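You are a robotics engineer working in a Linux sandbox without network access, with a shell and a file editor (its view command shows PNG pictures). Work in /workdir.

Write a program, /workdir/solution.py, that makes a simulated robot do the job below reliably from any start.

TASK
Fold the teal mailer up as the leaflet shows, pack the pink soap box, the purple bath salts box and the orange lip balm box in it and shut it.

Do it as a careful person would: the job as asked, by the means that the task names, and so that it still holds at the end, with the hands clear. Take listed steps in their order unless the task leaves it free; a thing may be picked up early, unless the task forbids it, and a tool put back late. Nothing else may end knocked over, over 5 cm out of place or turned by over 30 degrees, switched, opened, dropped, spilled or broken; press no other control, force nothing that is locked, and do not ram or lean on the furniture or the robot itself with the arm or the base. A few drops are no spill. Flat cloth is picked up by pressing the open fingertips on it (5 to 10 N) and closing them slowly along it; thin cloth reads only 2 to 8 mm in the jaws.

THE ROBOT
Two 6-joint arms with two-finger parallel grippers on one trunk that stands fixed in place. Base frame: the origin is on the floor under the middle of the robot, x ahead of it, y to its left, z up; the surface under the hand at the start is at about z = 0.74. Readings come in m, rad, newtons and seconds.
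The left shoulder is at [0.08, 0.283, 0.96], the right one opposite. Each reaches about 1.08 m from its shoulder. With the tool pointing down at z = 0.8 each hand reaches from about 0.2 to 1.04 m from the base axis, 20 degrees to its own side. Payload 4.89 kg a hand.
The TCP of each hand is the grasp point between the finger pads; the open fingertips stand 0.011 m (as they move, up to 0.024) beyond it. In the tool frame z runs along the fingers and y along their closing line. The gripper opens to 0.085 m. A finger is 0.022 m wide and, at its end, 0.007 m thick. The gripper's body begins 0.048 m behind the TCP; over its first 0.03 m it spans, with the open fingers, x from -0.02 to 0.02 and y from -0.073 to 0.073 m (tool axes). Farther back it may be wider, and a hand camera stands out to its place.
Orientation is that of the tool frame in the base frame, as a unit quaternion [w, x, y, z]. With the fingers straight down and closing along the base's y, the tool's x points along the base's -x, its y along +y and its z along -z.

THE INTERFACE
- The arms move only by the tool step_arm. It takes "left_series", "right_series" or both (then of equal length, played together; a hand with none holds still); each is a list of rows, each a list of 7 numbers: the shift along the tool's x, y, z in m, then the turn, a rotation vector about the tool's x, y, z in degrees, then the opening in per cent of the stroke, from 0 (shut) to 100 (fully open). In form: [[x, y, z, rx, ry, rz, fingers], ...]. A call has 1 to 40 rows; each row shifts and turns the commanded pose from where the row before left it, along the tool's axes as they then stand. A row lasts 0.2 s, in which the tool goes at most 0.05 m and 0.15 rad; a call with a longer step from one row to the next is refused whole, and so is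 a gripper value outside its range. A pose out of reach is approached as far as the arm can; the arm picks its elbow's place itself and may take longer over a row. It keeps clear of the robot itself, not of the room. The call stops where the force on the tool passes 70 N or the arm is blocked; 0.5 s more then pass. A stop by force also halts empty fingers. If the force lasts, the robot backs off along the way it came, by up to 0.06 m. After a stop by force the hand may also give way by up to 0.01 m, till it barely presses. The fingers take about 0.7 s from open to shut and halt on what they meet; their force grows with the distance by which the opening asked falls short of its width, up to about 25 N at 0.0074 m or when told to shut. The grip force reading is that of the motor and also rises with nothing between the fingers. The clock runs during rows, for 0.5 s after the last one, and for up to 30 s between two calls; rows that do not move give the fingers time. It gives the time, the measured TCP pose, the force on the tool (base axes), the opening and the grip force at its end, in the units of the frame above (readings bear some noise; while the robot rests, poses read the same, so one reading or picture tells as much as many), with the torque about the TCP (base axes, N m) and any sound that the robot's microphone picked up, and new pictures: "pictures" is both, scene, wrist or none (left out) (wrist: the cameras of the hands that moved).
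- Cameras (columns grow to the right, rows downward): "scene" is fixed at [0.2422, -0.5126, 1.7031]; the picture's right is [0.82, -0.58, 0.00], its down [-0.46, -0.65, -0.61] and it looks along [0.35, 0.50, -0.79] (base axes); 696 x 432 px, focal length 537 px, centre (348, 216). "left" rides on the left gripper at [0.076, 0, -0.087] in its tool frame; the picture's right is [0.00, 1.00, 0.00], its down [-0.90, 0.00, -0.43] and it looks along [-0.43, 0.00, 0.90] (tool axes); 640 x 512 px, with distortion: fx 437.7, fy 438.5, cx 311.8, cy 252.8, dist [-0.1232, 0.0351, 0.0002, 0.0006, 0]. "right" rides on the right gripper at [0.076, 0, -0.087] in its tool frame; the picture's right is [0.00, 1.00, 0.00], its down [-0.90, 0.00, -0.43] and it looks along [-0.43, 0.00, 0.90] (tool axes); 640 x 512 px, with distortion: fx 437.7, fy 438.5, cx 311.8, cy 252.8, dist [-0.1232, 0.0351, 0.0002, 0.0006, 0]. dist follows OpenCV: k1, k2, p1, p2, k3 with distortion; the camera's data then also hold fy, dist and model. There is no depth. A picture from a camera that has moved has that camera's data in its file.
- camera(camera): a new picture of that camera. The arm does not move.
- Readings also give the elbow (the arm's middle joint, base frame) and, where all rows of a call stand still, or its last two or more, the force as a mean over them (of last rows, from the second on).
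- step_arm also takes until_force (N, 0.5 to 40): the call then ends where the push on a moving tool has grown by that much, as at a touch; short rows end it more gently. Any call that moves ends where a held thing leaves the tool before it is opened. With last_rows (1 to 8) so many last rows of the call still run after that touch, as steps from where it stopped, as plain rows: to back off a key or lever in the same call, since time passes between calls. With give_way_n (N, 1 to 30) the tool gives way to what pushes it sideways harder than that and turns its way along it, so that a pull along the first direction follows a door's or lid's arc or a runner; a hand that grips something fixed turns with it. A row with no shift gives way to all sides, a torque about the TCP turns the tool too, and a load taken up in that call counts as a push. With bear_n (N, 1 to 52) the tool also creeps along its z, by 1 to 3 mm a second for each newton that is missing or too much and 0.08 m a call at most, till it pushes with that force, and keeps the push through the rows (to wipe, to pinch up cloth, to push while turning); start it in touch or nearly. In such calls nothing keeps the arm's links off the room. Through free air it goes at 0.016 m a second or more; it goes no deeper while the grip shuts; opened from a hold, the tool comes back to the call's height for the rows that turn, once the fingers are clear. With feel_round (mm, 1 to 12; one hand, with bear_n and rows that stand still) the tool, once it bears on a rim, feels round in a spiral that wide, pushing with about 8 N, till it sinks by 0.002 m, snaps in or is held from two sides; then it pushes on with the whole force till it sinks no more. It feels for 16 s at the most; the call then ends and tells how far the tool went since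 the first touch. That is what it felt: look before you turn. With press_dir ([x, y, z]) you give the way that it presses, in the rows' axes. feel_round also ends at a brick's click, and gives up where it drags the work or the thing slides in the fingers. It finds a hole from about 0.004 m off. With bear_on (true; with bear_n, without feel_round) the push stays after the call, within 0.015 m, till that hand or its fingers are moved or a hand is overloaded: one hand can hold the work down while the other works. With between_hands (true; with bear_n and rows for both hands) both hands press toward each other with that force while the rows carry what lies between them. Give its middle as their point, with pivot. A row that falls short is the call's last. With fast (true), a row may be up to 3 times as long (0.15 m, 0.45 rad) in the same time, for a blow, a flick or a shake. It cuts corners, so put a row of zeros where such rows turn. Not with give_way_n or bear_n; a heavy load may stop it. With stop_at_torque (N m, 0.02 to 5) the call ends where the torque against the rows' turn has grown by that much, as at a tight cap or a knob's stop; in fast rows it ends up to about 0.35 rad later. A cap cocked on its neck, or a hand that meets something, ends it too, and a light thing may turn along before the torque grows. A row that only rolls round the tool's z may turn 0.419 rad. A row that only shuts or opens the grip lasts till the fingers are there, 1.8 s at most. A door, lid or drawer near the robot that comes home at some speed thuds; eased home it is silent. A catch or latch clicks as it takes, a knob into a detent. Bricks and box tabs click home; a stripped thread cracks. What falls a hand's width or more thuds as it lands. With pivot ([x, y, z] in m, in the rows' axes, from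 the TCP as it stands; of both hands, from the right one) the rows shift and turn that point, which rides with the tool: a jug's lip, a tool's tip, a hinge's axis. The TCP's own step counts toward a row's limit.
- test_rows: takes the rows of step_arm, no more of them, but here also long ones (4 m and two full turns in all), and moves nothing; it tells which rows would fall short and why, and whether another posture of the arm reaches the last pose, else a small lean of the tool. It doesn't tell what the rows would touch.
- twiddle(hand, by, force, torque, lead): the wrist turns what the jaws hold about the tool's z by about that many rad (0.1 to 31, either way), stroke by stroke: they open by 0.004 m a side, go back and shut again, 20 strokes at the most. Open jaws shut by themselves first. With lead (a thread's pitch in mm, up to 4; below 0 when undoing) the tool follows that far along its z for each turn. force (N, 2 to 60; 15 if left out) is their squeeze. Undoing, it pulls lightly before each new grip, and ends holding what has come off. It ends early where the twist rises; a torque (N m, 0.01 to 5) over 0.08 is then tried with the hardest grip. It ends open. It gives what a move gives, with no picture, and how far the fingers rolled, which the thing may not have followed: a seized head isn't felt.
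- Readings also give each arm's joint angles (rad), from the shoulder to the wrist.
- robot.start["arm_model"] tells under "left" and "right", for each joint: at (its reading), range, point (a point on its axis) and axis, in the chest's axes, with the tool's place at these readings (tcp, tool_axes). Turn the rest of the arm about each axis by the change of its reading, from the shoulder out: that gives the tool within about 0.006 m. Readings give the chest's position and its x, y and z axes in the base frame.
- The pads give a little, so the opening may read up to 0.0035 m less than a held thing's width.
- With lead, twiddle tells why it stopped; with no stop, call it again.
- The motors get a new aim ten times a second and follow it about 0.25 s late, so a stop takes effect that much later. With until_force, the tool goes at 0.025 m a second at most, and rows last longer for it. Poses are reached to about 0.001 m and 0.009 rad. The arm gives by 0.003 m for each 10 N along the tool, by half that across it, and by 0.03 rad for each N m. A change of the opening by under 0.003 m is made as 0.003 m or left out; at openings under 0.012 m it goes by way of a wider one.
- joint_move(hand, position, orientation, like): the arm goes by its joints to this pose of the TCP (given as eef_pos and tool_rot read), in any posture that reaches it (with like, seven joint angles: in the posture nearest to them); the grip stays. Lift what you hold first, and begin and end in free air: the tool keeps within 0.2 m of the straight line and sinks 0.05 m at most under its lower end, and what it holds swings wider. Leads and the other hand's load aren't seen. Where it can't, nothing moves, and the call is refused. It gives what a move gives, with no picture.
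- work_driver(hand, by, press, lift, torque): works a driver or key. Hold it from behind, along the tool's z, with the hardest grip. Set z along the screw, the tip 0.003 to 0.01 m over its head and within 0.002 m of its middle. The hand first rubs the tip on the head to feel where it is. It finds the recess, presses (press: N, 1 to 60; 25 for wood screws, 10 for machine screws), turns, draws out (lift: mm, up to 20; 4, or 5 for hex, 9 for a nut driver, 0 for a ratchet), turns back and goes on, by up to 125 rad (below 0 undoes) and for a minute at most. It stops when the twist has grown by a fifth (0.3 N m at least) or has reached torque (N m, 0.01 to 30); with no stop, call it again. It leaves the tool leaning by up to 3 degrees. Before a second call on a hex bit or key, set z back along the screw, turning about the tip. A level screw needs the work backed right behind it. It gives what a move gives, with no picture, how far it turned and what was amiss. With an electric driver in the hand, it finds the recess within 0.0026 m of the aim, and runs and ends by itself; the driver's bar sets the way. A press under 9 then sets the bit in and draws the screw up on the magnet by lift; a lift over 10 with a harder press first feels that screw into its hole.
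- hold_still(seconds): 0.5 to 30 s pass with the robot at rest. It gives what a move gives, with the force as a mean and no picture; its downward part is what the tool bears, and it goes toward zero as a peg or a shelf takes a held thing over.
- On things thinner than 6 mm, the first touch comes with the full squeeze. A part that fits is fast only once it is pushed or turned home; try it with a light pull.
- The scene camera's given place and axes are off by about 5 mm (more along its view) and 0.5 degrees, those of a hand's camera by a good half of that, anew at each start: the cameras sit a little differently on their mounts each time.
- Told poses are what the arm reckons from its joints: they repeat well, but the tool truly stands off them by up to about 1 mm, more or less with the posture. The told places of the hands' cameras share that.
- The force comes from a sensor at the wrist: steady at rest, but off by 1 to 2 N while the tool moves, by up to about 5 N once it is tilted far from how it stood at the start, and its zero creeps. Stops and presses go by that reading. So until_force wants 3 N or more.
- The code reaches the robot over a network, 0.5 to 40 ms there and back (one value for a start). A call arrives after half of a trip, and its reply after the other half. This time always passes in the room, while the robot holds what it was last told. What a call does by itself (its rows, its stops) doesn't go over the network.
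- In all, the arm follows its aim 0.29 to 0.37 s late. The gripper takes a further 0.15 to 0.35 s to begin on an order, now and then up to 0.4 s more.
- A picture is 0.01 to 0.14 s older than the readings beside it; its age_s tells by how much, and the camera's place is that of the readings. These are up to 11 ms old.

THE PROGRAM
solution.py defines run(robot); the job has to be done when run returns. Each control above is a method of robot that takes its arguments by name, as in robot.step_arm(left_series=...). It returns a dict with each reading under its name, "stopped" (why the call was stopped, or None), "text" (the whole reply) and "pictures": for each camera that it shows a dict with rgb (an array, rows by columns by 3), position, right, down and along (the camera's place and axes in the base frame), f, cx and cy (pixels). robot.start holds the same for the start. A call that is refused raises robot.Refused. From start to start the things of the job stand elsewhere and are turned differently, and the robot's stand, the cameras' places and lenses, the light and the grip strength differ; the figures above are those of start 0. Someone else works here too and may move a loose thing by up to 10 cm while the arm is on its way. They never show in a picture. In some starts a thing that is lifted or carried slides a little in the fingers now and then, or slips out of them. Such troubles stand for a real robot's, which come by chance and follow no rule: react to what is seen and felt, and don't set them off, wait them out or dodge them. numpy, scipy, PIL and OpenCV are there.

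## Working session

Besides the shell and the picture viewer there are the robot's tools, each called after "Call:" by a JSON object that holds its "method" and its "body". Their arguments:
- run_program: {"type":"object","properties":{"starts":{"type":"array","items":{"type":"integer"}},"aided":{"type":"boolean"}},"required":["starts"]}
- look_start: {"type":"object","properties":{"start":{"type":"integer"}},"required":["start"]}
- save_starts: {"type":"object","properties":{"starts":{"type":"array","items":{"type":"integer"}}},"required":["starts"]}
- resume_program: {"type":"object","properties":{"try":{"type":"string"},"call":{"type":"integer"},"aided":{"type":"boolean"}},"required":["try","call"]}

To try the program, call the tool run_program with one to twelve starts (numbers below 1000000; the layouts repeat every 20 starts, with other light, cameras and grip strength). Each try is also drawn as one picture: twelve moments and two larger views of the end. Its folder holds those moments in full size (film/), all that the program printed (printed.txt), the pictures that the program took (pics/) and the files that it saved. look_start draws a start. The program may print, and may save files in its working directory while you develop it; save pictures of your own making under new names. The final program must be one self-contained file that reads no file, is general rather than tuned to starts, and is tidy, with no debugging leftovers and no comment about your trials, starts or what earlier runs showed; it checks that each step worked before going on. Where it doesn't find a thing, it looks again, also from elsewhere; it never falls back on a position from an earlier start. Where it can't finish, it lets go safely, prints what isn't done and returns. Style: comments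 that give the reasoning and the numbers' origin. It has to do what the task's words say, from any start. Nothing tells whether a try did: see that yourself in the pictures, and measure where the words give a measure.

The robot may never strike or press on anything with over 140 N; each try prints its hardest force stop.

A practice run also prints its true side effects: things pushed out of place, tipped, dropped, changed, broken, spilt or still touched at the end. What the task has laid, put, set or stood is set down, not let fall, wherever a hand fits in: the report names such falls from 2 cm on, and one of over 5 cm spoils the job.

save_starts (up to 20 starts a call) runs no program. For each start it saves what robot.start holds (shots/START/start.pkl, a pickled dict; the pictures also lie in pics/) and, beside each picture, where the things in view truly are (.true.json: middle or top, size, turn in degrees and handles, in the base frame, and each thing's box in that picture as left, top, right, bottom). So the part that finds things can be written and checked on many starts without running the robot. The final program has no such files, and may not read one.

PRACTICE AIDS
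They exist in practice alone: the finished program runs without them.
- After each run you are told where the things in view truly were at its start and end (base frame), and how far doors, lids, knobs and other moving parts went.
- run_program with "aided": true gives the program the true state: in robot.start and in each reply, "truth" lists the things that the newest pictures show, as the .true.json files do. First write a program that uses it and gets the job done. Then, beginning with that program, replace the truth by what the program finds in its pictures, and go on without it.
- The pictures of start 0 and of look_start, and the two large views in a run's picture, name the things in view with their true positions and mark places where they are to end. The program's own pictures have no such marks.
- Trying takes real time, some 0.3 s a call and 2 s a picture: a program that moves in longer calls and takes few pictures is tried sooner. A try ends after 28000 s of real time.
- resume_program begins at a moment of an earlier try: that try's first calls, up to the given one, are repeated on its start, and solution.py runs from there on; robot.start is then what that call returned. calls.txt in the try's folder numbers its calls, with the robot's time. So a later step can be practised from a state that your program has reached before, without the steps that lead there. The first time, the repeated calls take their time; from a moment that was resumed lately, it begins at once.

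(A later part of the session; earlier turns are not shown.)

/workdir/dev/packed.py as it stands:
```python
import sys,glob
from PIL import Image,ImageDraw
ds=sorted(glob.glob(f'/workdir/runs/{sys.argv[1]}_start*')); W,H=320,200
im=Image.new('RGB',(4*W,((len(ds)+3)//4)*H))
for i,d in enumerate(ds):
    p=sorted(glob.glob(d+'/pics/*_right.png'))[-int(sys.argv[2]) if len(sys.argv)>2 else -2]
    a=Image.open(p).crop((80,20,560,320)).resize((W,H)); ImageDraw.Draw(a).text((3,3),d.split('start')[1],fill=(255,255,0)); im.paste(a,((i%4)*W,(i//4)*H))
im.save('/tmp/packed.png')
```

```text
truly, parts that move: teal mailer front wall turns from 90 (shut) to 0 (open) degrees: 0 at the start, 0 to 139.1 on the way, 89.2 at the end; teal mailer right front ear turns from 90 (shut) to 0 (open) degrees: -0 at the start, -8.5 to 144.5 on the way, 89.5 at the end; teal mailer left lid wing turns from 90 (shut) to 0 (open) degrees: 0 at the start, -1.6 to 153.7 on the way, 89 at the end; teal mailer left back ear turns from 90 (shut) to 0 (open) degrees: 0 at the start, -1.2 to 142.1 on the way, 89.5 at the end; teal mailer left inner wall turns from 90 (shut) to 0 (open) degrees: 0 at the start, 0 to 123.5 on the way, 85.8 at the end; teal mailer left wall top turns from 90 (shut) to 0 (open) degrees: 0 at the start, -0.2 to 94.9 on the way, 93.6 at the end; teal mailer left outer wall turns from 90 (shut) to 0 (open) degrees: -0 at the start, -0 to 90.5 on the way, 89.6 at the end; teal mailer left front ear turns from 90 (shut) to 0 (open) degrees: -0 at the start, -8.5 to 147.1 on the way, 89.5 at the end
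bring the mailer into reach: the box is not between the fingers
The mailer is folded, packed and shut.

start 305: the program ran to its end; ended at 1788 s after 845 calls; force stops 1, the hardest at 73 N; side effects: none; picture: runs/089_start305/film.png
truly, at the start (base frame, m): teal mailer middle [0.351, 0.2, 0.741], turned -85.0 degrees; pink soap box middle [0.664, 0.373, 0.75], turned 19.0 degrees; teal mailer inside top [0.355, 0.2, 0.743], turned -85.0 degrees; purple bath salts box middle [0.5, -0.055, 0.749], turned -2.0 degrees; orange lip balm box middle [0.58, -0.154, 0.749], turned -36.0 degrees; teal mailer right lid wing middle [0.536, 0.11, 0.741], turned to 0.0 degrees (shut 90.0, open 0.0); teal mailer right back ear middle [0.448, 0.093, 0.741], turned to 0.0 degrees (shut 90.0, open 0.0); mailer leaflet middle [0.743, -0.278, 0.873], turned -88.0 degrees; teal mailer right inner wall middle [0.368, 0.004, 0.741], turned to 0.0 degrees (shut 90.0, open 0.0); teal mailer left back ear middle [0.428, 0.322, 0.741], turned to 0.0 degrees (shut 90.0, open 0.0); teal mailer left inner wall middle [0.334, 0.396, 0.741], turned to 0.0 degrees (shut 90.0, open 0.0); teal mailer left wall top middle [0.337, 0.361, 0.741], turned to 0.0 degrees (shut 90.0, open 0.0); teal mailer right wall top middle [0.365, 0.039, 0.741], turned to 0.0 degrees (shut 90.0, open 0.0); teal mailer left outer wall middle [0.34, 0.325, 0.741], turned to -0.0 degrees (shut 90.0, open 0.0); teal mailer right outer wall middle [0.362, 0.074, 0.741], turned to -0.0 degrees (shut 90.0, open 0.0); teal mailer left lid wing middle [0.518, 0.321, 0.741], turned to 0.0 degrees (shut 90.0, open 0.0)
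truly, at the end (base frame, m): teal mailer middle [0.441, 0.027, 0.741], turned -88.0 degrees; teal mailer left wall top middle [0.439, 0.117, 0.806], turned to 93.5 degrees (shut 90.0, open 0.0); teal mailer right wall top middle [0.444, -0.063, 0.806], turned to 93.6 degrees (shut 90.0, open 0.0); teal mailer lid middle [0.442, 0.027, 0.805], turned to 90.2 degrees (shut 90.0, open 0.0); teal mailer left lid wing middle [0.44, 0.109, 0.781], turned to 89.8 degrees (shut 90.0, open 0.0); teal mailer right lid wing middle [0.444, -0.056, 0.781], turned to 89.1 degrees (shut 90.0, open 0.0); teal mailer left front ear middle [0.407, 0.116, 0.773], turned to 89.5 degrees (shut 90.0, open 0.0); teal mailer right front ear middle [0.412, -0.064, 0.773], turned to 89.5 degrees (shut 90.0, open 0.0); teal mailer left inner wall middle [0.439, 0.113, 0.774], turned to 85.9 degrees (shut 90.0, open 0.0); teal mailer left outer wall middle [0.439, 0.12, 0.774], turned to 89.6 degrees (shut 90.0, open 0.0); teal mailer right inner wall middle [0.444, -0.06, 0.774], turned to 85.8 degrees (shut 90.0, open 0.0); teal mailer right outer wall middle [0.444, -0.067, 0.774], turned to 89.6 degrees (shut 90.0, open 0.0); teal mailer tuck flap middle [0.388, 0.025, 0.775], turned to 89.4 degrees (shut 90.0, open 0.0); teal mailer front wall middle [0.385, 0.025, 0.774], turned to 89.3 degrees (shut 90.0, open 0.0); teal mailer back wall middle [0.497, 0.028, 0.774], turned to 91.1 degrees (shut 90.0, open 0.0)
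truly, parts that move: teal mailer right lid wing turns from 90 (shut) to 0 (open) degrees: 0 at the start, -0.8 to 154 on the way, 89.1 at the end; teal mailer right back ear turns from 90 (shut) to 0 (open) degrees: 0 at the start, -6.1 to 166.1 on the way, 89.6 at the end; teal mailer right inner wall turns from 90 (shut) to 0 (open) degrees: 0 at the start, 0 to 140.8 on the way, 85.8 at the end; teal mailer left back ear turns from 90 (shut) to 0 (open) degrees: 0 at the start, -1.1 to 140.3 on the way, 89.5 at the end; teal mailer left inner wall turns from 90 (shut) to 0 (open) degrees: 0 at the start, -0.1 to 108.5 on the way, 85.9 at the end; teal mailer left wall top turns from 90 (shut) to 0 (open) degrees: 0 at the start, 0 to 94.6 on the way, 93.5 at the end; teal mailer right wall top turns from 90 (shut) to 0 (open) degrees: 0 at the start, -2.4 to 94.3 on the way, 93.6 at the end; teal mailer left outer wall turns from 90 (shut) to 0 (open) degrees: -0 at the start, -0 to 90.2 on the way, 89.6 at the end
lock the right wall: stopped in row 12 (right hand): the force on the tool passed its limit at 73 N (the readings are from after the stop); the commanded pose is now the measured one
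lock the left wall: the outer wall has stayed down
The mailer is folded, packed and shut.

start 308: the program ran to its end; ended at 990 s after 462 calls; force stops 0; side effects: none; picture: runs/089_start308/film.png
truly, at the start (base frame, m): teal mailer middle [0.425, 0.25, 0.741], turned -84.0 degrees; pink soap box middle [0.71, 0.412, 0.75], turned -160.0 degrees; teal mailer inside top [0.429, 0.25, 0.743], turned -84.0 degrees; purple bath salts box middle [0.546, -0.004, 0.749], turned -172.0 degrees; orange lip balm box middle [0.536, -0.238, 0.749], turned -149.0 degrees; mailer leaflet middle [0.747, -0.256, 0.873], turned -95.0 degrees; teal mailer left back ear middle [0.501, 0.373, 0.741], turned to 0.0 degrees (shut 90.0, open 0.0); teal mailer left outer wall middle [0.413, 0.375, 0.741], turned to -0.0 degrees (shut 90.0, open 0.0); teal mailer right inner wall middle [0.444, 0.054, 0.741], turned to 0.0 degrees (shut 90.0, open 0.0); teal mailer back wall middle [0.514, 0.258, 0.741], turned to -0.0 degrees (shut 90.0, open 0.0); teal mailer left wall top middle [0.41, 0.411, 0.741], turned to 0.0 degrees (shut 90.0, open 0.0); teal mailer right wall top middle [0.441, 0.089, 0.741], turned to 0.0 degrees (shut 90.0, open 0.0); teal mailer left inner wall middle [0.406, 0.446, 0.741], turned to 0.0 degrees (shut 90.0, open 0.0); teal mailer left front ear middle [0.327, 0.356, 0.741], turned to -0.0 degrees (shut 90.0, open 0.0); teal mailer left lid wing middle [0.591, 0.372, 0.741], turned to 0.0 degrees (shut 90.0, open 0.0); teal mailer front wall middle [0.337, 0.241, 0.741], turned to 0.0 degrees (shut 90.0, open 0.0)
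truly, at the end (base frame, m): teal mailer middle [0.446, 0.025, 0.741], turned -89.0 degrees; teal mailer left wall top middle [0.444, 0.115, 0.806], turned to 93.2 degrees (shut 90.0, open 0.0); teal mailer right wall top middle [0.448, -0.065, 0.806], turned to 94.8 degrees (shut 90.0, open 0.0); teal mailer lid middle [0.447, 0.025, 0.806], turned to 89.7 degrees (shut 90.0, open 0.0); teal mailer left lid wing middle [0.445, 0.107, 0.782], turned to 90.6 degrees (shut 90.0, open 0.0); teal mailer right lid wing middle [0.448, -0.058, 0.782], turned to 88.0 degrees (shut 90.0, open 0.0); teal mailer left front ear middle [0.413, 0.115, 0.773], turned to 89.5 degrees (shut 90.0, open 0.0); teal mailer left inner wall middle [0.445, 0.112, 0.774], turned to 86.2 degrees (shut 90.0, open 0.0); teal mailer left outer wall middle [0.444, 0.119, 0.774], turned to 89.6 degrees (shut 90.0, open 0.0); teal mailer right inner wall middle [0.448, -0.062, 0.774], turned to 85.5 degrees (shut 90.0, open 0.0); teal mailer right outer wall middle [0.448, -0.068, 0.774], turned to 89.6 degrees (shut 90.0, open 0.0); teal mailer tuck flap middle [0.392, 0.024, 0.776], turned to 89.9 degrees (shut 90.0, open 0.0); teal mailer front wall middle [0.389, 0.024, 0.774], turned to 89.4 degrees (shut 90.0, open 0.0); teal mailer back wall middle [0.502, 0.026, 0.774], turned to 90.9 degrees (shut 90.0, open 0.0)
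truly, parts that move: teal mailer left back ear turns from 90 (shut) to 0 (open) degrees: 0 at the start, -1.1 to 142.5 on the way, 89.5 at the end; teal mailer left outer wall turns from 90 (shut) to 0 (open) degrees: -0 at the start, -0 to 90.4 on the way, 89.6 at the end; teal mailer right inner wall turns from 90 (shut) to 0 (open) degrees: 0 at the start, 0 to 121.5 on the way, 85.5 at the end; teal mailer back wall turns from 90 (shut) to 0 (open) degrees: -0 at the start, -0 to 91.5 on the way, 90.9 at the end; teal mailer left wall top turns from 90 (shut) to 0 (open) degrees: 0 at the start, 0 to 94.6 on the way, 93.2 at the end; teal mailer right wall top turns from 90 (shut) to 0 (open) degrees: 0 at the start, -0.4 to 94.9 on the way, 94.8 at the end; teal mailer left inner wall turns from 90 (shut) to 0 (open) degrees: 0 at the start, 0 to 109.8 on the way, 86.2 at the end; teal mailer left front ear turns from 90 (shut) to 0 (open) degrees: -0 at the start, -6.1 to 144.8 on the way, 89.5 at the end
pack the purple bath salts box: the box is not between the fingers
pack the purple bath salts box: out of reach
lifting the hands: out of reach
lifting the hands: out of reach
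lifting the hands: out of reach
The mailer is folded, packed and shut.

start 310: the program ran to its end; ended at 961 s after 418 calls; force stops 0; side effects: none; picture: runs/089_start310/film.png
truly, at the start (base frame, m): teal mailer middle [0.539, 0.219, 0.741], turned 18.0 degrees; pink soap box middle [0.668, 0.481, 0.75], turned -36.0 degrees; teal mailer inside top [0.538, 0.223, 0.743], turned 18.0 degrees; purple bath salts box middle [0.565, -0.001, 0.749], turned 11.0 degrees; orange lip balm box middle [0.629, -0.125, 0.749], turned -159.0 degrees; teal mailer tuck flap middle [0.459, 0.467, 0.741], turned to -0.0 degrees (shut 90.0, open 0.0); teal mailer lid middle [0.485, 0.387, 0.741], turned to -0.0 degrees (shut 90.0, open 0.0); teal mailer right lid wing middle [0.586, 0.42, 0.741], turned to 0.0 degrees (shut 90.0, open 0.0); teal mailer left front ear middle [0.456, 0.101, 0.741], turned to -0.0 degrees (shut 90.0, open 0.0); teal mailer back wall middle [0.512, 0.304, 0.741], turned to -0.0 degrees (shut 90.0, open 0.0); teal mailer left lid wing middle [0.384, 0.355, 0.741], turned to 0.0 degrees (shut 90.0, open 0.0); teal mailer front wall middle [0.566, 0.135, 0.741], turned to 0.0 degrees (shut 90.0, open 0.0); small folded green t-shirt middle [0.503, -0.353, 0.771], turned -89.0 degrees; teal mailer right back ear middle [0.622, 0.338, 0.741], turned to 0.0 degrees (shut 90.0, open 0.0); small folded blue t-shirt middle [0.501, -0.35, 0.75], turned -91.0 degrees; teal mailer left back ear middle [0.403, 0.267, 0.741], turned to 0.0 degrees (shut 90.0, open 0.0)
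truly, at the end (base frame, m): teal mailer middle [0.434, 0.092, 0.741], turned -86.0 degrees; teal mailer left wall top middle [0.427, 0.182, 0.806], turned to 93.6 degrees (shut 90.0, open 0.0); teal mailer right wall top middle [0.441, 0.002, 0.806], turned to 93.0 degrees (shut 90.0, open 0.0); teal mailer lid middle [0.434, 0.092, 0.806], turned to 89.1 degrees (shut 90.0, open 0.0); teal mailer left lid wing middle [0.428, 0.174, 0.782], turned to 89.0 degrees (shut 90.0, open 0.0); teal mailer right lid wing middle [0.44, 0.01, 0.782], turned to 89.2 degrees (shut 90.0, open 0.0); teal mailer right front ear middle [0.409, 0.0, 0.773], turned to 89.5 degrees (shut 90.0, open 0.0); teal mailer left inner wall middle [0.427, 0.178, 0.774], turned to 85.8 degrees (shut 90.0, open 0.0); teal mailer left outer wall middle [0.427, 0.185, 0.774], turned to 89.6 degrees (shut 90.0, open 0.0); teal mailer tuck flap middle [0.38, 0.088, 0.777], turned to 90.6 degrees (shut 90.0, open 0.0); teal mailer right inner wall middle [0.44, 0.006, 0.774], turned to 86.4 degrees (shut 90.0, open 0.0); teal mailer right outer wall middle [0.441, -0.001, 0.774], turned to 89.6 degrees (shut 90.0, open 0.0); teal mailer front wall middle [0.377, 0.087, 0.774], turned to 89.3 degrees (shut 90.0, open 0.0); teal mailer back wall middle [0.49, 0.096, 0.774], turned to 91.0 degrees (shut 90.0, open 0.0)
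truly, parts that move: teal mailer tuck flap turns from 90 (shut) to 0 (open) degrees: -0 at the start, -0 to 121.5 on the way, 90.6 at the end; teal mailer lid turns from 90 (shut) to 0 (open) degrees: -0 at the start, -3.8 to 89.1 on the way, 89.1 at the end; teal mailer right lid wing turns from 90 (shut) to 0 (open) degrees: 0 at the start, -1.1 to 157.7 on the way, 89.2 at the end; teal mailer left front ear turns from 90 (shut) to 0 (open) degrees: -0 at the start, -9.7 to 145.6 on the way, 89.5 at the end; teal mailer back wall turns from 90 (shut) to 0 (open) degrees: -0 at the start, -0 to 91.6 on the way, 91 at the end; teal mailer left lid wing turns from 90 (shut) to 0 (open) degrees: 0 at the start, -1.4 to 154 on the way, 89 at the end; teal mailer front wall turns from 90 (shut) to 0 (open) degrees: 0 at the start, 0 to 139.7 on the way, 89.3 at the end; teal mailer right back ear turns from 90 (shut) to 0 (open) degrees: 0 at the start, -6.1 to 140.7 on the way, 89.5 at the end
The mailer is folded, packed and shut.

start 312: the program ran to its end; ended at 985 s after 435 calls; force stops 0; side effects: none; picture: runs/089_start312/film.png
truly, at the start (base frame, m): teal mailer middle [0.585, 0.232, 0.741], turned -50.0 degrees; pink soap box middle [0.465, 0.511, 0.75], turned 115.0 degrees; teal mailer inside top [0.589, 0.235, 0.743], turned -50.0 degrees; purple bath salts box middle [0.585, -0.05, 0.749], turned -5.0 degrees; orange lip balm box middle [0.755, -0.08, 0.749], turned 17.0 degrees; teal mailer left back ear middle [0.58, 0.377, 0.741], turned to 0.0 degrees (shut 90.0, open 0.0); teal mailer left lid wing middle [0.654, 0.427, 0.741], turned to 0.0 degrees (shut 90.0, open 0.0); teal mailer left wall top middle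 [0.482, 0.357, 0.741], turned to 0.0 degrees (shut 90.0, open 0.0); teal mailer left outer wall middle [0.505, 0.329, 0.741], turned to -0.0 degrees (shut 90.0, open 0.0); teal mailer left inner wall middle [0.46, 0.384, 0.741], turned to 0.0 degrees (shut 90.0, open 0.0); teal mailer right front ear middle [0.591, 0.088, 0.741], turned to -0.0 degrees (shut 90.0, open 0.0); teal mailer back wall middle [0.654, 0.289, 0.741], turned to -0.0 degrees (shut 90.0, open 0.0); teal mailer lid middle [0.721, 0.345, 0.741], turned to -0.0 degrees (shut 90.0, open 0.0); teal mailer right inner wall middle [0.711, 0.081, 0.741], turned to 0.0 degrees (shut 90.0, open 0.0); teal mailer tuck flap middle [0.786, 0.398, 0.741], turned to -0.0 degrees (shut 90.0, open 0.0); teal mailer right wall top middle [0.689, 0.108, 0.741], turned to 0.0 degrees (shut 90.0, open 0.0)
truly, at the end (base frame, m): teal mailer middle [0.454, 0.029, 0.741], turned -90.0 degrees; teal mailer right wall top middle [0.454, -0.062, 0.807], turned to 90.1 degrees (shut 90.0, open 0.0); teal mailer left wall top middle [0.453, 0.119, 0.806], turned to 93.6 degrees (shut 90.0, open 0.0); teal mailer lid middle [0.454, 0.029, 0.807], turned to 88.7 degrees (shut 90.0, open 0.0); teal mailer right lid wing middle [0.454, -0.054, 0.783], turned to 89.0 degrees (shut 90.0, open 0.0); teal mailer left lid wing middle [0.453, 0.111, 0.783], turned to 89.0 degrees (shut 90.0, open 0.0); teal mailer right front ear middle [0.422, -0.062, 0.773], turned to 89.5 degrees (shut 90.0, open 0.0); teal mailer right inner wall middle [0.454, -0.058, 0.775], turned to 89.3 degrees (shut 90.0, open 0.0); teal mailer tuck flap middle [0.4, 0.029, 0.778], turned to 91.0 degrees (shut 90.0, open 0.0); teal mailer right outer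 wall middle [0.454, -0.065, 0.774], turned to 89.6 degrees (shut 90.0, open 0.0); teal mailer left inner wall middle [0.453, 0.115, 0.774], turned to 85.7 degrees (shut 90.0, open 0.0); teal mailer left outer wall middle [0.453, 0.122, 0.774], turned to 89.6 degrees (shut 90.0, open 0.0); teal mailer front wall middle [0.397, 0.029, 0.774], turned to 89.3 degrees (shut 90.0, open 0.0); teal mailer back wall middle [0.51, 0.029, 0.774], turned to 91.1 degrees (shut 90.0, open 0.0)
truly, parts that move: teal mailer left back ear turns from 90 (shut) to 0 (open) degrees: 0 at the start, -1.1 to 142 on the way, 89.5 at the end; teal mailer left lid wing turns from 90 (shut) to 0 (open) degrees: 0 at the start, -0.7 to 155 on the way, 89 at the end; teal mailer left wall top turns from 90 (shut) to 0 (open) degrees: 0 at the start, 0 to 99.4 on the way, 93.6 at the end; teal mailer left outer wall turns from 90 (shut) to 0 (open) degrees: -0 at the start, -0 to 90.4 on the way, 89.6 at the end; teal mailer left inner wall turns from 90 (shut) to 0 (open) degrees: 0 at the start, 0 to 108.5 on the way, 85.7 at the end; teal mailer right front ear turns from 90 (shut) to 0 (open) degrees: -0 at the start, -4.3 to 145.5 on the way, 89.5 at the end; teal mailer back wall turns from 90 (shut) to 0 (open) degrees: -0 at the start, -0 to 91.1 on the way, 91.1 at the end; teal mailer lid turns from 90 (shut) to 0 (open) degrees: -0 at the start, -0.7 to 88.7 on the way, 88.7 at the end
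The mailer is folded, packed and shut.

start 313: the program ran to its end; ended at 928 s after 403 calls; force stops 0; side effects: none; picture: runs/089_start313/film.png
truly, at the start (base frame, m): teal mailer middle [0.474, 0.183, 0.741], turned -103.0 degrees; pink soap box middle [0.697, 0.415, 0.75], turned 135.0 degrees; teal mailer inside top [0.477, 0.182, 0.743], turned -103.0 degrees; purple bath salts box middle [0.586, -0.045, 0.749], turned -114.0 degrees; orange lip balm box middle [0.676, -0.028, 0.749], turned -9.0 degrees; teal mailer left front ear middle [0.415, 0.315, 0.741], turned to -0.0 degrees (shut 90.0, open 0.0); teal mailer left wall top middle [0.511, 0.34, 0.741], turned to 0.0 degrees (shut 90.0, open 0.0); teal mailer left outer wall middle [0.503, 0.306, 0.741], turned to -0.0 degrees (shut 90.0, open 0.0); teal mailer left inner wall middle [0.519, 0.375, 0.741], turned to 0.0 degrees (shut 90.0, open 0.0); teal mailer front wall middle [0.387, 0.204, 0.741], turned to 0.0 degrees (shut 90.0, open 0.0); teal mailer right back ear middle [0.532, 0.051, 0.741], turned to 0.0 degrees (shut 90.0, open 0.0); teal mailer right lid wing middle [0.621, 0.039, 0.741], turned to 0.0 degrees (shut 90.0, open 0.0); teal mailer left back ear middle [0.586, 0.275, 0.741], turned to 0.0 degrees (shut 90.0, open 0.0); teal mailer right inner wall middle [0.428, -0.009, 0.741], turned to 0.0 degrees (shut 90.0, open 0.0); teal mailer right wall top middle [0.436, 0.026, 0.741], turned to 0.0 degrees (shut 90.0, open 0.0); teal mailer right outer wall middle [0.444, 0.061, 0.741], turned to -0.0 degrees (shut 90.0, open 0.0)
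truly, at the end (base frame, m): teal mailer middle [0.445, 0.029, 0.741], turned -89.0 degrees; teal mailer right wall top middle [0.447, -0.061, 0.806], turned to 93.4 degrees (shut 90.0, open 0.0); teal mailer left wall top middle [0.444, 0.119, 0.806], turned to 93.4 degrees (shut 90.0, open 0.0); teal mailer lid middle [0.446, 0.029, 0.806], turned to 89.7 degrees (shut 90.0, open 0.0); teal mailer right lid wing middle [0.447, -0.053, 0.782], turned to 89.0 degrees (shut 90.0, open 0.0); teal mailer left lid wing middle [0.445, 0.111, 0.782], turned to 89.8 degrees (shut 90.0, open 0.0); teal mailer left front ear middle [0.412, 0.119, 0.773], turned to 89.5 degrees (shut 90.0, open 0.0); teal mailer right inner wall middle [0.447, -0.057, 0.774], turned to 85.9 degrees (shut 90.0, open 0.0); teal mailer right outer wall middle [0.447, -0.065, 0.774], turned to 89.6 degrees (shut 90.0, open 0.0); teal mailer left inner wall middle [0.444, 0.115, 0.774], turned to 86.0 degrees (shut 90.0, open 0.0); teal mailer left outer wall middle [0.444, 0.122, 0.774], turned to 89.6 degrees (shut 90.0, open 0.0); teal mailer tuck flap middle [0.392, 0.028, 0.776], turned to 90.0 degrees (shut 90.0, open 0.0); teal mailer front wall middle [0.389, 0.028, 0.774], turned to 89.3 degrees (shut 90.0, open 0.0); teal mailer back wall middle [0.501, 0.03, 0.774], turned to 91.0 degrees (shut 90.0, open 0.0)
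truly, parts that move: teal mailer left front ear turns from 90 (shut) to 0 (open) degrees: -0 at the start, -7.5 to 146.2 on the way, 89.5 at the end; teal mailer left wall top turns from 90 (shut) to 0 (open) degrees: 0 at the start, -0.1 to 99.3 on the way, 93.4 at the end; teal mailer left outer wall turns from 90 (shut) to 0 (open) degrees: -0 at the start, -0 to 90.4 on the way, 89.6 at the end; teal mailer left inner wall turns from 90 (shut) to 0 (open) degrees: 0 at the start, -0.1 to 107.8 on the way, 86 at the end; teal mailer front wall turns from 90 (shut) to 0 (open) degrees: 0 at the start, 0 to 138.6 on the way, 89.3 at the end; teal mailer right back ear turns from 90 (shut) to 0 (open) degrees: 0 at the start, -6.1 to 140.5 on the way, 89.5 at the end; teal mailer right lid wing turns from 90 (shut) to 0 (open) degrees: 0 at the start, -1.3 to 154.9 on the way, 89 at the end; teal mailer left back ear turns from 90 (shut) to 0 (open) degrees: 0 at the start, -1.1 to 136.7 on the way, 89.5 at the end
The mailer is folded, packed and shut.

start 315: the program ran to its end; ended at 913 s after 407 calls; force stops 0; side effects: none; picture: runs/089_start315/film.png
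truly, at the start (base frame, m): teal mailer middle [0.543, 0.241, 0.741], turned -95.0 degrees; pink soap box middle [0.728, 0.455, 0.75], turned -64.0 degrees; teal mailer inside top [0.547, 0.241, 0.743], turned -95.0 degrees; purple bath salts box middle [0.633, 0.01, 0.749], turned 167.0 degrees; orange lip balm box middle [0.578, -0.082, 0.749], turned -137.0 degrees; teal mailer right inner wall middle [0.524, 0.045, 0.741], turned to 0.0 degrees (shut 90.0, open 0.0); teal mailer left front ear middle [0.466, 0.364, 0.741], turned to -0.0 degrees (shut 90.0, open 0.0); teal mailer right wall top middle [0.527, 0.08, 0.741], turned to 0.0 degrees (shut 90.0, open 0.0); mailer leaflet middle [0.83, -0.264, 0.873], turned -96.0 degrees; teal mailer right back ear middle [0.619, 0.118, 0.741], turned to 0.0 degrees (shut 90.0, open 0.0); teal mailer front wall middle [0.454, 0.25, 0.741], turned to 0.0 degrees (shut 90.0, open 0.0); teal mailer left outer wall middle [0.555, 0.367, 0.741], turned to -0.0 degrees (shut 90.0, open 0.0); teal mailer left wall top middle [0.558, 0.402, 0.741], turned to 0.0 degrees (shut 90.0, open 0.0); teal mailer right outer wall middle [0.531, 0.116, 0.741], turned to -0.0 degrees (shut 90.0, open 0.0); teal mailer left inner wall middle [0.561, 0.437, 0.741], turned to 0.0 degrees (shut 90.0, open 0.0); teal mailer right lid wing middle [0.708, 0.119, 0.741], turned to 0.0 degrees (shut 90.0, open 0.0)
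truly, at the end (base frame, m): teal mailer middle [0.443, 0.083, 0.741], turned -86.0 degrees; teal mailer left wall top middle [0.437, 0.173, 0.806], turned to 93.4 degrees (shut 90.0, open 0.0); teal mailer right wall top middle [0.45, -0.007, 0.807], turned to 89.0 degrees (shut 90.0, open 0.0); teal mailer lid middle [0.444, 0.083, 0.807], turned to 88.9 degrees (shut 90.0, open 0.0); teal mailer left lid wing middle [0.438, 0.165, 0.783], turned to 89.0 degrees (shut 90.0, open 0.0); teal mailer right lid wing middle [0.449, 0.001, 0.783], turned to 89.0 degrees (shut 90.0, open 0.0); teal mailer right front ear middle [0.418, -0.009, 0.773], turned to 89.5 degrees (shut 90.0, open 0.0); teal mailer left inner wall middle [0.437, 0.169, 0.774], turned to 86.0 degrees (shut 90.0, open 0.0); teal mailer left outer wall middle [0.437, 0.176, 0.774], turned to 89.6 degrees (shut 90.0, open 0.0); teal mailer tuck flap middle [0.39, 0.079, 0.778], turned to 90.7 degrees (shut 90.0, open 0.0); teal mailer right inner wall middle [0.45, -0.003, 0.775], turned to 90.4 degrees (shut 90.0, open 0.0); teal mailer right outer wall middle [0.45, -0.011, 0.774], turned to 89.6 degrees (shut 90.0, open 0.0); teal mailer front wall middle [0.387, 0.079, 0.774], turned to 89.3 degrees (shut 90.0, open 0.0); teal mailer back wall middle [0.499, 0.087, 0.774], turned to 91.0 degrees (shut 90.0, open 0.0)
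truly, parts that move: teal mailer right inner wall turns from 90 (shut) to 0 (open) degrees: 0 at the start, 0 to 123.2 on the way, 90.4 at the end; teal mailer left front ear turns from 90 (shut) to 0 (open) degrees: -0 at the start, -5.1 to 145.7 on the way, 89.5 at the end; teal mailer right wall top turns from 90 (shut) to 0 (open) degrees: 0 at the start, -0.4 to 89.4 on the way, 89 at the end; teal mailer right back ear turns from 90 (shut) to 0 (open) degrees: 0 at the start, -6.7 to 142.4 on the way, 89.5 at the end; teal mailer front wall turns from 90 (shut) to 0 (open) degrees: 0 at the start, 0 to 137.4 on the way, 89.3 at the end; teal mailer left outer wall turns from 90 (shut) to 0 (open) degrees: -0 at the start, -0 to 90.4 on the way, 89.6 at the end; teal mailer left wall top turns from 90 (shut) to 0 (open) degrees: 0 at the start, 0 to 94.6 on the way, 93.4 at the end; teal mailer right outer wall turns from 90 (shut) to 0 (open) degrees: -0 at the start, -0 to 96.1 on the way, 89.6 at the end
pack the orange lip balm box: the box is not between the fingers
The mailer is folded, packed and shut.

start 316: the program ran to its end; ended at 950 s after 421 calls; force stops 0; side effects: none; picture: runs/089_start316/film.png
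truly, at the start (base frame, m): teal mailer middle [0.613, 0.222, 0.741], turned -75.0 degrees; pink soap box middle [0.568, 0.524, 0.75], turned 50.0 degrees; teal mailer inside top [0.617, 0.223, 0.743], turned -75.0 degrees; purple bath salts box middle [0.68, -0.052, 0.749], turned -103.0 degrees; orange lip balm box middle [0.721, -0.19, 0.749], turned -60.0 degrees; teal mailer left inner wall middle [0.561, 0.412, 0.741], turned to 0.0 degrees (shut 90.0, open 0.0); teal mailer left front ear middle [0.498, 0.31, 0.741], turned to -0.0 degrees (shut 90.0, open 0.0); teal mailer left wall top middle [0.57, 0.378, 0.741], turned to 0.0 degrees (shut 90.0, open 0.0); teal mailer right inner wall middle [0.665, 0.032, 0.741], turned to 0.0 degrees (shut 90.0, open 0.0); teal mailer right front ear middle [0.559, 0.088, 0.741], turned to -0.0 degrees (shut 90.0, open 0.0); teal mailer right wall top middle [0.656, 0.066, 0.741], turned to 0.0 degrees (shut 90.0, open 0.0); teal mailer left outer wall middle [0.579, 0.344, 0.741], turned to -0.0 degrees (shut 90.0, open 0.0); teal mailer right outer wall middle [0.646, 0.101, 0.741], turned to -0.0 degrees (shut 90.0, open 0.0); teal mailer left back ear middle [0.667, 0.356, 0.741], turned to 0.0 degrees (shut 90.0, open 0.0); teal mailer front wall middle [0.527, 0.199, 0.741], turned to 0.0 degrees (shut 90.0, open 0.0); teal mailer right back ear middle [0.728, 0.135, 0.741], turned to 0.0 degrees (shut 90.0, open 0.0)
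truly, at the end (base frame, m): teal mailer middle [0.554, 0.029, 0.741], turned -84.0 degrees; teal mailer left wall top middle [0.544, 0.118, 0.806], turned to 93.6 degrees (shut 90.0, open 0.0); teal mailer right wall top middle [0.564, -0.061, 0.806], turned to 93.2 degrees (shut 90.0, open 0.0); teal mailer lid middle [0.554, 0.029, 0.806], turned to 89.6 degrees (shut 90.0, open 0.0); teal mailer left lid wing middle [0.545, 0.111, 0.782], turned to 89.0 degrees (shut 90.0, open 0.0); teal mailer right lid wing middle [0.563, -0.053, 0.782], turned to 89.0 degrees (shut 90.0, open 0.0); teal mailer right front ear middle [0.532, -0.064, 0.773], turned to 89.5 degrees (shut 90.0, open 0.0); teal mailer left inner wall middle [0.544, 0.115, 0.774], turned to 85.8 degrees (shut 90.0, open 0.0); teal mailer left outer wall middle [0.543, 0.122, 0.774], turned to 89.6 degrees (shut 90.0, open 0.0); teal mailer tuck flap middle [0.5, 0.023, 0.776], turned to 90.0 degrees (shut 90.0, open 0.0); teal mailer right inner wall middle [0.563, -0.057, 0.774], turned to 86.2 degrees (shut 90.0, open 0.0); teal mailer right outer wall middle [0.564, -0.064, 0.774], turned to 89.6 degrees (shut 90.0, open 0.0); teal mailer front wall middle [0.497, 0.022, 0.774], turned to 89.2 degrees (shut 90.0, open 0.0); teal mailer back wall middle [0.609, 0.035, 0.774], turned to 91.1 degrees (shut 90.0, open 0.0)
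truly, parts that move: teal mailer left inner wall turns from 90 (shut) to 0 (open) degrees: 0 at the start, 0 to 108.9 on the way, 85.8 at the end; teal mailer left front ear turns from 90 (shut) to 0 (open) degrees: -0 at the start, -5.9 to 145.9 on the way, 89.5 at the end; teal mailer left wall top turns from 90 (shut) to 0 (open) degrees: 0 at the start, 0 to 96.5 on the way, 93.6 at the end; teal mailer right inner wall turns from 90 (shut) to 0 (open) degrees: 0 at the start, 0 to 125.3 on the way, 86.2 at the end; teal mailer right front ear turns from 90 (shut) to 0 (open) degrees: -0 at the start, -5.9 to 144.1 on the way, 89.5 at the end; teal mailer right wall top turns from 90 (shut) to 0 (open) degrees: 0 at the start, -0.4 to 94.5 on the way, 93.2 at the end; teal mailer left outer wall turns from 90 (shut) to 0 (open) degrees: -0 at the start, -0 to 90.4 on the way, 89.6 at the end; teal mailer right outer wall turns from 90 (shut) to 0 (open) degrees: -0 at the start, -0 to 94 on the way, 89.6 at the end
bring the mailer into reach: stopped in row 5 (right hand): the held thing left the tool; the commanded pose is now the measured one
pack the purple bath salts box: out of reach
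The mailer is folded, packed and shut.

start 317: the program ran to its end; ended at 949 s after 426 calls; force stops 0; side effects: none; picture: runs/089_start317/film.png
truly, at the start (base frame, m): teal mailer middle [0.456, 0.188, 0.741], turned -108.0 degrees; pink soap box middle [0.636, 0.432, 0.75], turned 154.0 degrees; teal mailer inside top [0.46, 0.186, 0.743], turned -108.0 degrees; purple bath salts box middle [0.538, -0.017, 0.749], turned -21.0 degrees; orange lip balm box middle [0.594, -0.199, 0.749], turned 92.0 degrees; teal mailer left inner wall middle [0.518, 0.375, 0.741], turned to 0.0 degrees (shut 90.0, open 0.0); teal mailer left wall top middle [0.507, 0.341, 0.741], turned to 0.0 degrees (shut 90.0, open 0.0); teal mailer left front ear middle [0.409, 0.324, 0.741], turned to -0.0 degrees (shut 90.0, open 0.0); teal mailer left outer wall middle [0.496, 0.307, 0.741], turned to -0.0 degrees (shut 90.0, open 0.0); mailer leaflet middle [0.758, -0.274, 0.873], turned -92.0 degrees; teal mailer left back ear middle [0.575, 0.269, 0.741], turned to 0.0 degrees (shut 90.0, open 0.0); teal mailer front wall middle [0.372, 0.216, 0.741], turned to 0.0 degrees (shut 90.0, open 0.0); teal mailer right lid wing middle [0.59, 0.031, 0.741], turned to 0.0 degrees (shut 90.0, open 0.0); teal mailer right back ear middle [0.503, 0.051, 0.741], turned to 0.0 degrees (shut 90.0, open 0.0); teal mailer back wall middle [0.541, 0.16, 0.741], turned to -0.0 degrees (shut 90.0, open 0.0); teal mailer left lid wing middle [0.657, 0.233, 0.741], turned to 0.0 degrees (shut 90.0, open 0.0)
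truly, at the end (base frame, m): teal mailer middle [0.45, 0.02, 0.741], turned -88.0 degrees; teal mailer left wall top middle [0.447, 0.11, 0.806], turned to 93.2 degrees (shut 90.0, open 0.0); teal mailer right wall top middle [0.452, -0.07, 0.806], turned to 93.0 degrees (shut 90.0, open 0.0); teal mailer lid middle [0.45, 0.02, 0.806], turned to 89.3 degrees (shut 90.0, open 0.0); teal mailer left lid wing middle [0.448, 0.103, 0.782], turned to 89.0 degrees (shut 90.0, open 0.0); teal mailer right lid wing middle [0.452, -0.062, 0.782], turned to 89.0 degrees (shut 90.0, open 0.0); teal mailer right front ear middle [0.421, -0.071, 0.773], turned to 89.5 degrees (shut 90.0, open 0.0); teal mailer left front ear middle [0.415, 0.109, 0.773], turned to 89.5 degrees (shut 90.0, open 0.0); teal mailer left inner wall middle [0.447, 0.107, 0.774], turned to 86.1 degrees (shut 90.0, open 0.0); teal mailer right inner wall middle [0.452, -0.066, 0.774], turned to 86.4 degrees (shut 90.0, open 0.0); teal mailer left outer wall middle [0.447, 0.114, 0.774], turned to 89.6 degrees (shut 90.0, open 0.0); teal mailer right outer wall middle [0.452, -0.073, 0.774], turned to 89.6 degrees (shut 90.0, open 0.0); teal mailer tuck flap middle [0.396, 0.019, 0.777], turned to 90.4 degrees (shut 90.0, open 0.0); teal mailer front wall middle [0.393, 0.018, 0.774], turned to 89.4 degrees (shut 90.0, open 0.0); teal mailer back wall middle [0.506, 0.022, 0.774], turned to 91.0 degrees (shut 90.0, open 0.0)
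truly, parts that move: teal mailer left inner wall turns from 90 (shut) to 0 (open) degrees: 0 at the start, 0 to 105.9 on the way, 86.1 at the end; teal mailer left wall top turns from 90 (shut) to 0 (open) degrees: 0 at the start, 0 to 99.4 on the way, 93.2 at the end; teal mailer left front ear turns from 90 (shut) to 0 (open) degrees: -0 at the start, -4.4 to 146.2 on the way, 89.5 at the end; teal mailer left outer wall turns from 90 (shut) to 0 (open) degrees: -0 at the start, -0 to 90.4 on the way, 89.6 at the end; teal mailer left back ear turns from 90 (shut) to 0 (open) degrees: 0 at the start, -1.1 to 142.1 on the way, 89.5 at the end; teal mailer front wall turns from 90 (shut) to 0 (open) degrees: 0 at the start, 0 to 137 on the way, 89.4 at the end; teal mailer right lid wing turns from 90 (shut) to 0 (open) degrees: 0 at the start, -1.4 to 156.2 on the way, 89 at the end; teal mailer right back ear turns from 90 (shut) to 0 (open) degrees: 0 at the start, -6.7 to 142 on the way, 89.5 at the end
The mailer is folded, packed and shut.

start 318: the program ran to its end; ended at 937 s after 418 calls; force stops 0; side effects: none; picture: runs/089_start318/film.png
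truly, at the start (base frame, m): teal mailer middle [0.503, 0.179, 0.741], turned -77.0 degrees; pink soap box middle [0.905, 0.371, 0.75], turned 104.0 degrees; teal mailer inside top [0.507, 0.18, 0.743], turned -77.0 degrees; purple bath salts box middle [0.707, -0.056, 0.749], turned -78.0 degrees; orange lip balm box middle [0.762, -0.204, 0.749], turned 127.0 degrees; teal mailer left wall top middle [0.465, 0.337, 0.741], turned to 0.0 degrees (shut 90.0, open 0.0); teal mailer left inner wall middle [0.457, 0.371, 0.741], turned to 0.0 degrees (shut 90.0, open 0.0); teal mailer left outer wall middle [0.474, 0.302, 0.741], turned to -0.0 degrees (shut 90.0, open 0.0); teal mailer left front ear middle [0.391, 0.271, 0.741], turned to -0.0 degrees (shut 90.0, open 0.0); teal mailer left back ear middle [0.562, 0.311, 0.741], turned to 0.0 degrees (shut 90.0, open 0.0); mailer leaflet middle [0.94, -0.279, 0.873], turned -90.0 degrees; teal mailer right inner wall middle [0.548, -0.013, 0.741], turned to 0.0 degrees (shut 90.0, open 0.0); small folded green t-shirt middle [0.603, -0.403, 0.771], turned -89.0 degrees; small folded blue t-shirt middle [0.601, -0.4, 0.75], turned -91.0 degrees; teal mailer front wall middle [0.416, 0.159, 0.741], turned to 0.0 degrees (shut 90.0, open 0.0); teal mailer right wall top middle [0.54, 0.022, 0.741], turned to 0.0 degrees (shut 90.0, open 0.0)
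truly, at the end (base frame, m): teal mailer middle [0.535, 0.034, 0.741], turned -83.0 degrees; teal mailer left wall top middle [0.524, 0.124, 0.806], turned to 93.4 degrees (shut 90.0, open 0.0); teal mailer right wall top middle [0.545, -0.055, 0.806], turned to 93.4 degrees (shut 90.0, open 0.0); teal mailer lid middle [0.535, 0.035, 0.806], turned to 89.2 degrees (shut 90.0, open 0.0); teal mailer left lid wing middle [0.525, 0.116, 0.782], turned to 89.0 degrees (shut 90.0, open 0.0); teal mailer right lid wing middle [0.545, -0.047, 0.782], turned to 89.1 degrees (shut 90.0, open 0.0); teal mailer right front ear middle [0.514, -0.059, 0.773], turned to 89.5 degrees (shut 90.0, open 0.0); teal mailer left inner wall middle [0.525, 0.12, 0.774], turned to 85.9 degrees (shut 90.0, open 0.0); teal mailer left outer wall middle [0.524, 0.127, 0.774], turned to 89.6 degrees (shut 90.0, open 0.0); teal mailer tuck flap middle [0.481, 0.028, 0.777], turned to 90.4 degrees (shut 90.0, open 0.0); teal mailer right inner wall middle [0.545, -0.051, 0.774], turned to 86.0 degrees (shut 90.0, open 0.0); teal mailer right outer wall middle [0.546, -0.058, 0.774], turned to 89.6 degrees (shut 90.0, open 0.0); teal mailer front wall middle [0.478, 0.028, 0.774], turned to 89.3 degrees (shut 90.0, open 0.0); teal mailer back wall middle [0.59, 0.041, 0.774], turned to 91.0 degrees (shut 90.0, open 0.0)
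truly, parts that move: teal mailer left wall top turns from 90 (shut) to 0 (open) degrees: 0 at the start, 0 to 99.2 on the way, 93.4 at the end; teal mailer left inner wall turns from 90 (shut) to 0 (open) degrees: 0 at the start, 0 to 107.8 on the way, 85.9 at the end; teal mailer left outer wall turns from 90 (shut) to 0 (open) degrees: -0 at the start, -0 to 90.4 on the way, 89.6 at the end; teal mailer left front ear turns from 90 (shut) to 0 (open) degrees: -0 at the start, -6.7 to 147.2 on the way, 89.5 at the end; teal mailer left back ear turns from 90 (shut) to 0 (open) degrees: 0 at the start, -1.1 to 141.5 on the way, 89.5 at the end; teal mailer right inner wall turns from 90 (shut) to 0 (open) degrees: 0 at the start, 0 to 122.5 on the way, 86 at the end; teal mailer front wall turns from 90 (shut) to 0 (open) degrees: 0 at the start, 0 to 138.2 on the way, 89.3 at the end; teal mailer right wall top turns from 90 (shut) to 0 (open) degrees: 0 at the start, -0.4 to 94.8 on the way, 93.4 at the end
pack the orange lip balm box: the box is not between the fingers
The mailer is folded, packed and shut.
```

```bash
cd /workdir
cmp solution.py dev/solution_089.py && echo same; python3 dev/packed.py 089
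```

```text
same
```

View /tmp/packed.png

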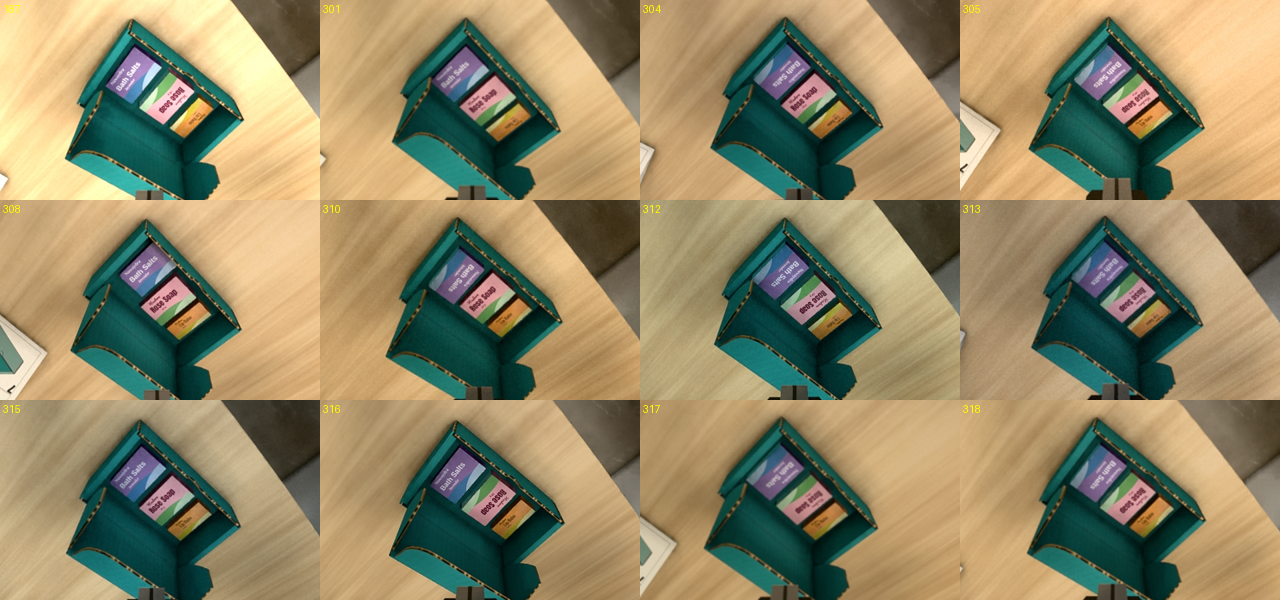

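```bash
cd /workdir && cmp solution.py dev/solution_089.py && echo same && python3 -m py_compile solution.py && wc -l solution.py && grep -nE "open\(|pickle|imwrite|imread|\.save\(|truth|np\.load|json" solution.py | head -20; echo ---; grep -nE "#.*\b(start [0-9]+|run [0-9]+|trial|earlier run|try [0-9]+|debug)" -i solution.py | head; echo ---; grep -nE "^import|^from" solution.py; sed -n 1,40p solution.py
```

```text
same
1754 solution.py
---
---
11:import re
12:from collections import Counter, namedtuple
13:from itertools import product
15:import cv2
16:import numpy as np
17:from scipy.spatial import cKDTree
18:from scipy.spatial.distance import cdist
19:from scipy.spatial.transform import Rotation
"""Fold the teal mailer, pack the three small boxes in it and shut it.

The mailer is modelled as a tree of flat panels on hinges. After every step both hand cameras
look at it, the model is fitted to the pictures, and the step is repeated unless its hinge
stands as it should. One hand always holds the light mailer while the other one folds.

Lengths are in mm and angles in degrees. The room frame is the base frame with z = 0 on the
table. The mailer's frame has its origin under the middle of the floor panel, u to the mailer's
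right and v toward the lid.
"""
import re
from collections import Counter, namedtuple
from itertools import product

import cv2
import numpy as np
from scipy.spatial import cKDTree
from scipy.spatial.distance import cdist
from scipy.spatial.transform import Rotation

TABLE = 740.0                      # height of the table top in the base frame
LEFT, RIGHT = 'left', 'right'
SIDE = {LEFT: -1, RIGHT: 1}        # sign of u on a hand's own side of the mailer
OTHER = {LEFT: RIGHT, RIGHT: LEFT}
U, V, Z = np.eye(3)


class Blocked(Exception):
    """A move ended early: something was in the way, or the pose was out of reach."""


class GiveUp(Exception):
    """A step did not work in several attempts."""


# ------------------------------------------------------------------ small geometry

def sin(a):
    return np.sin(np.radians(a))
```

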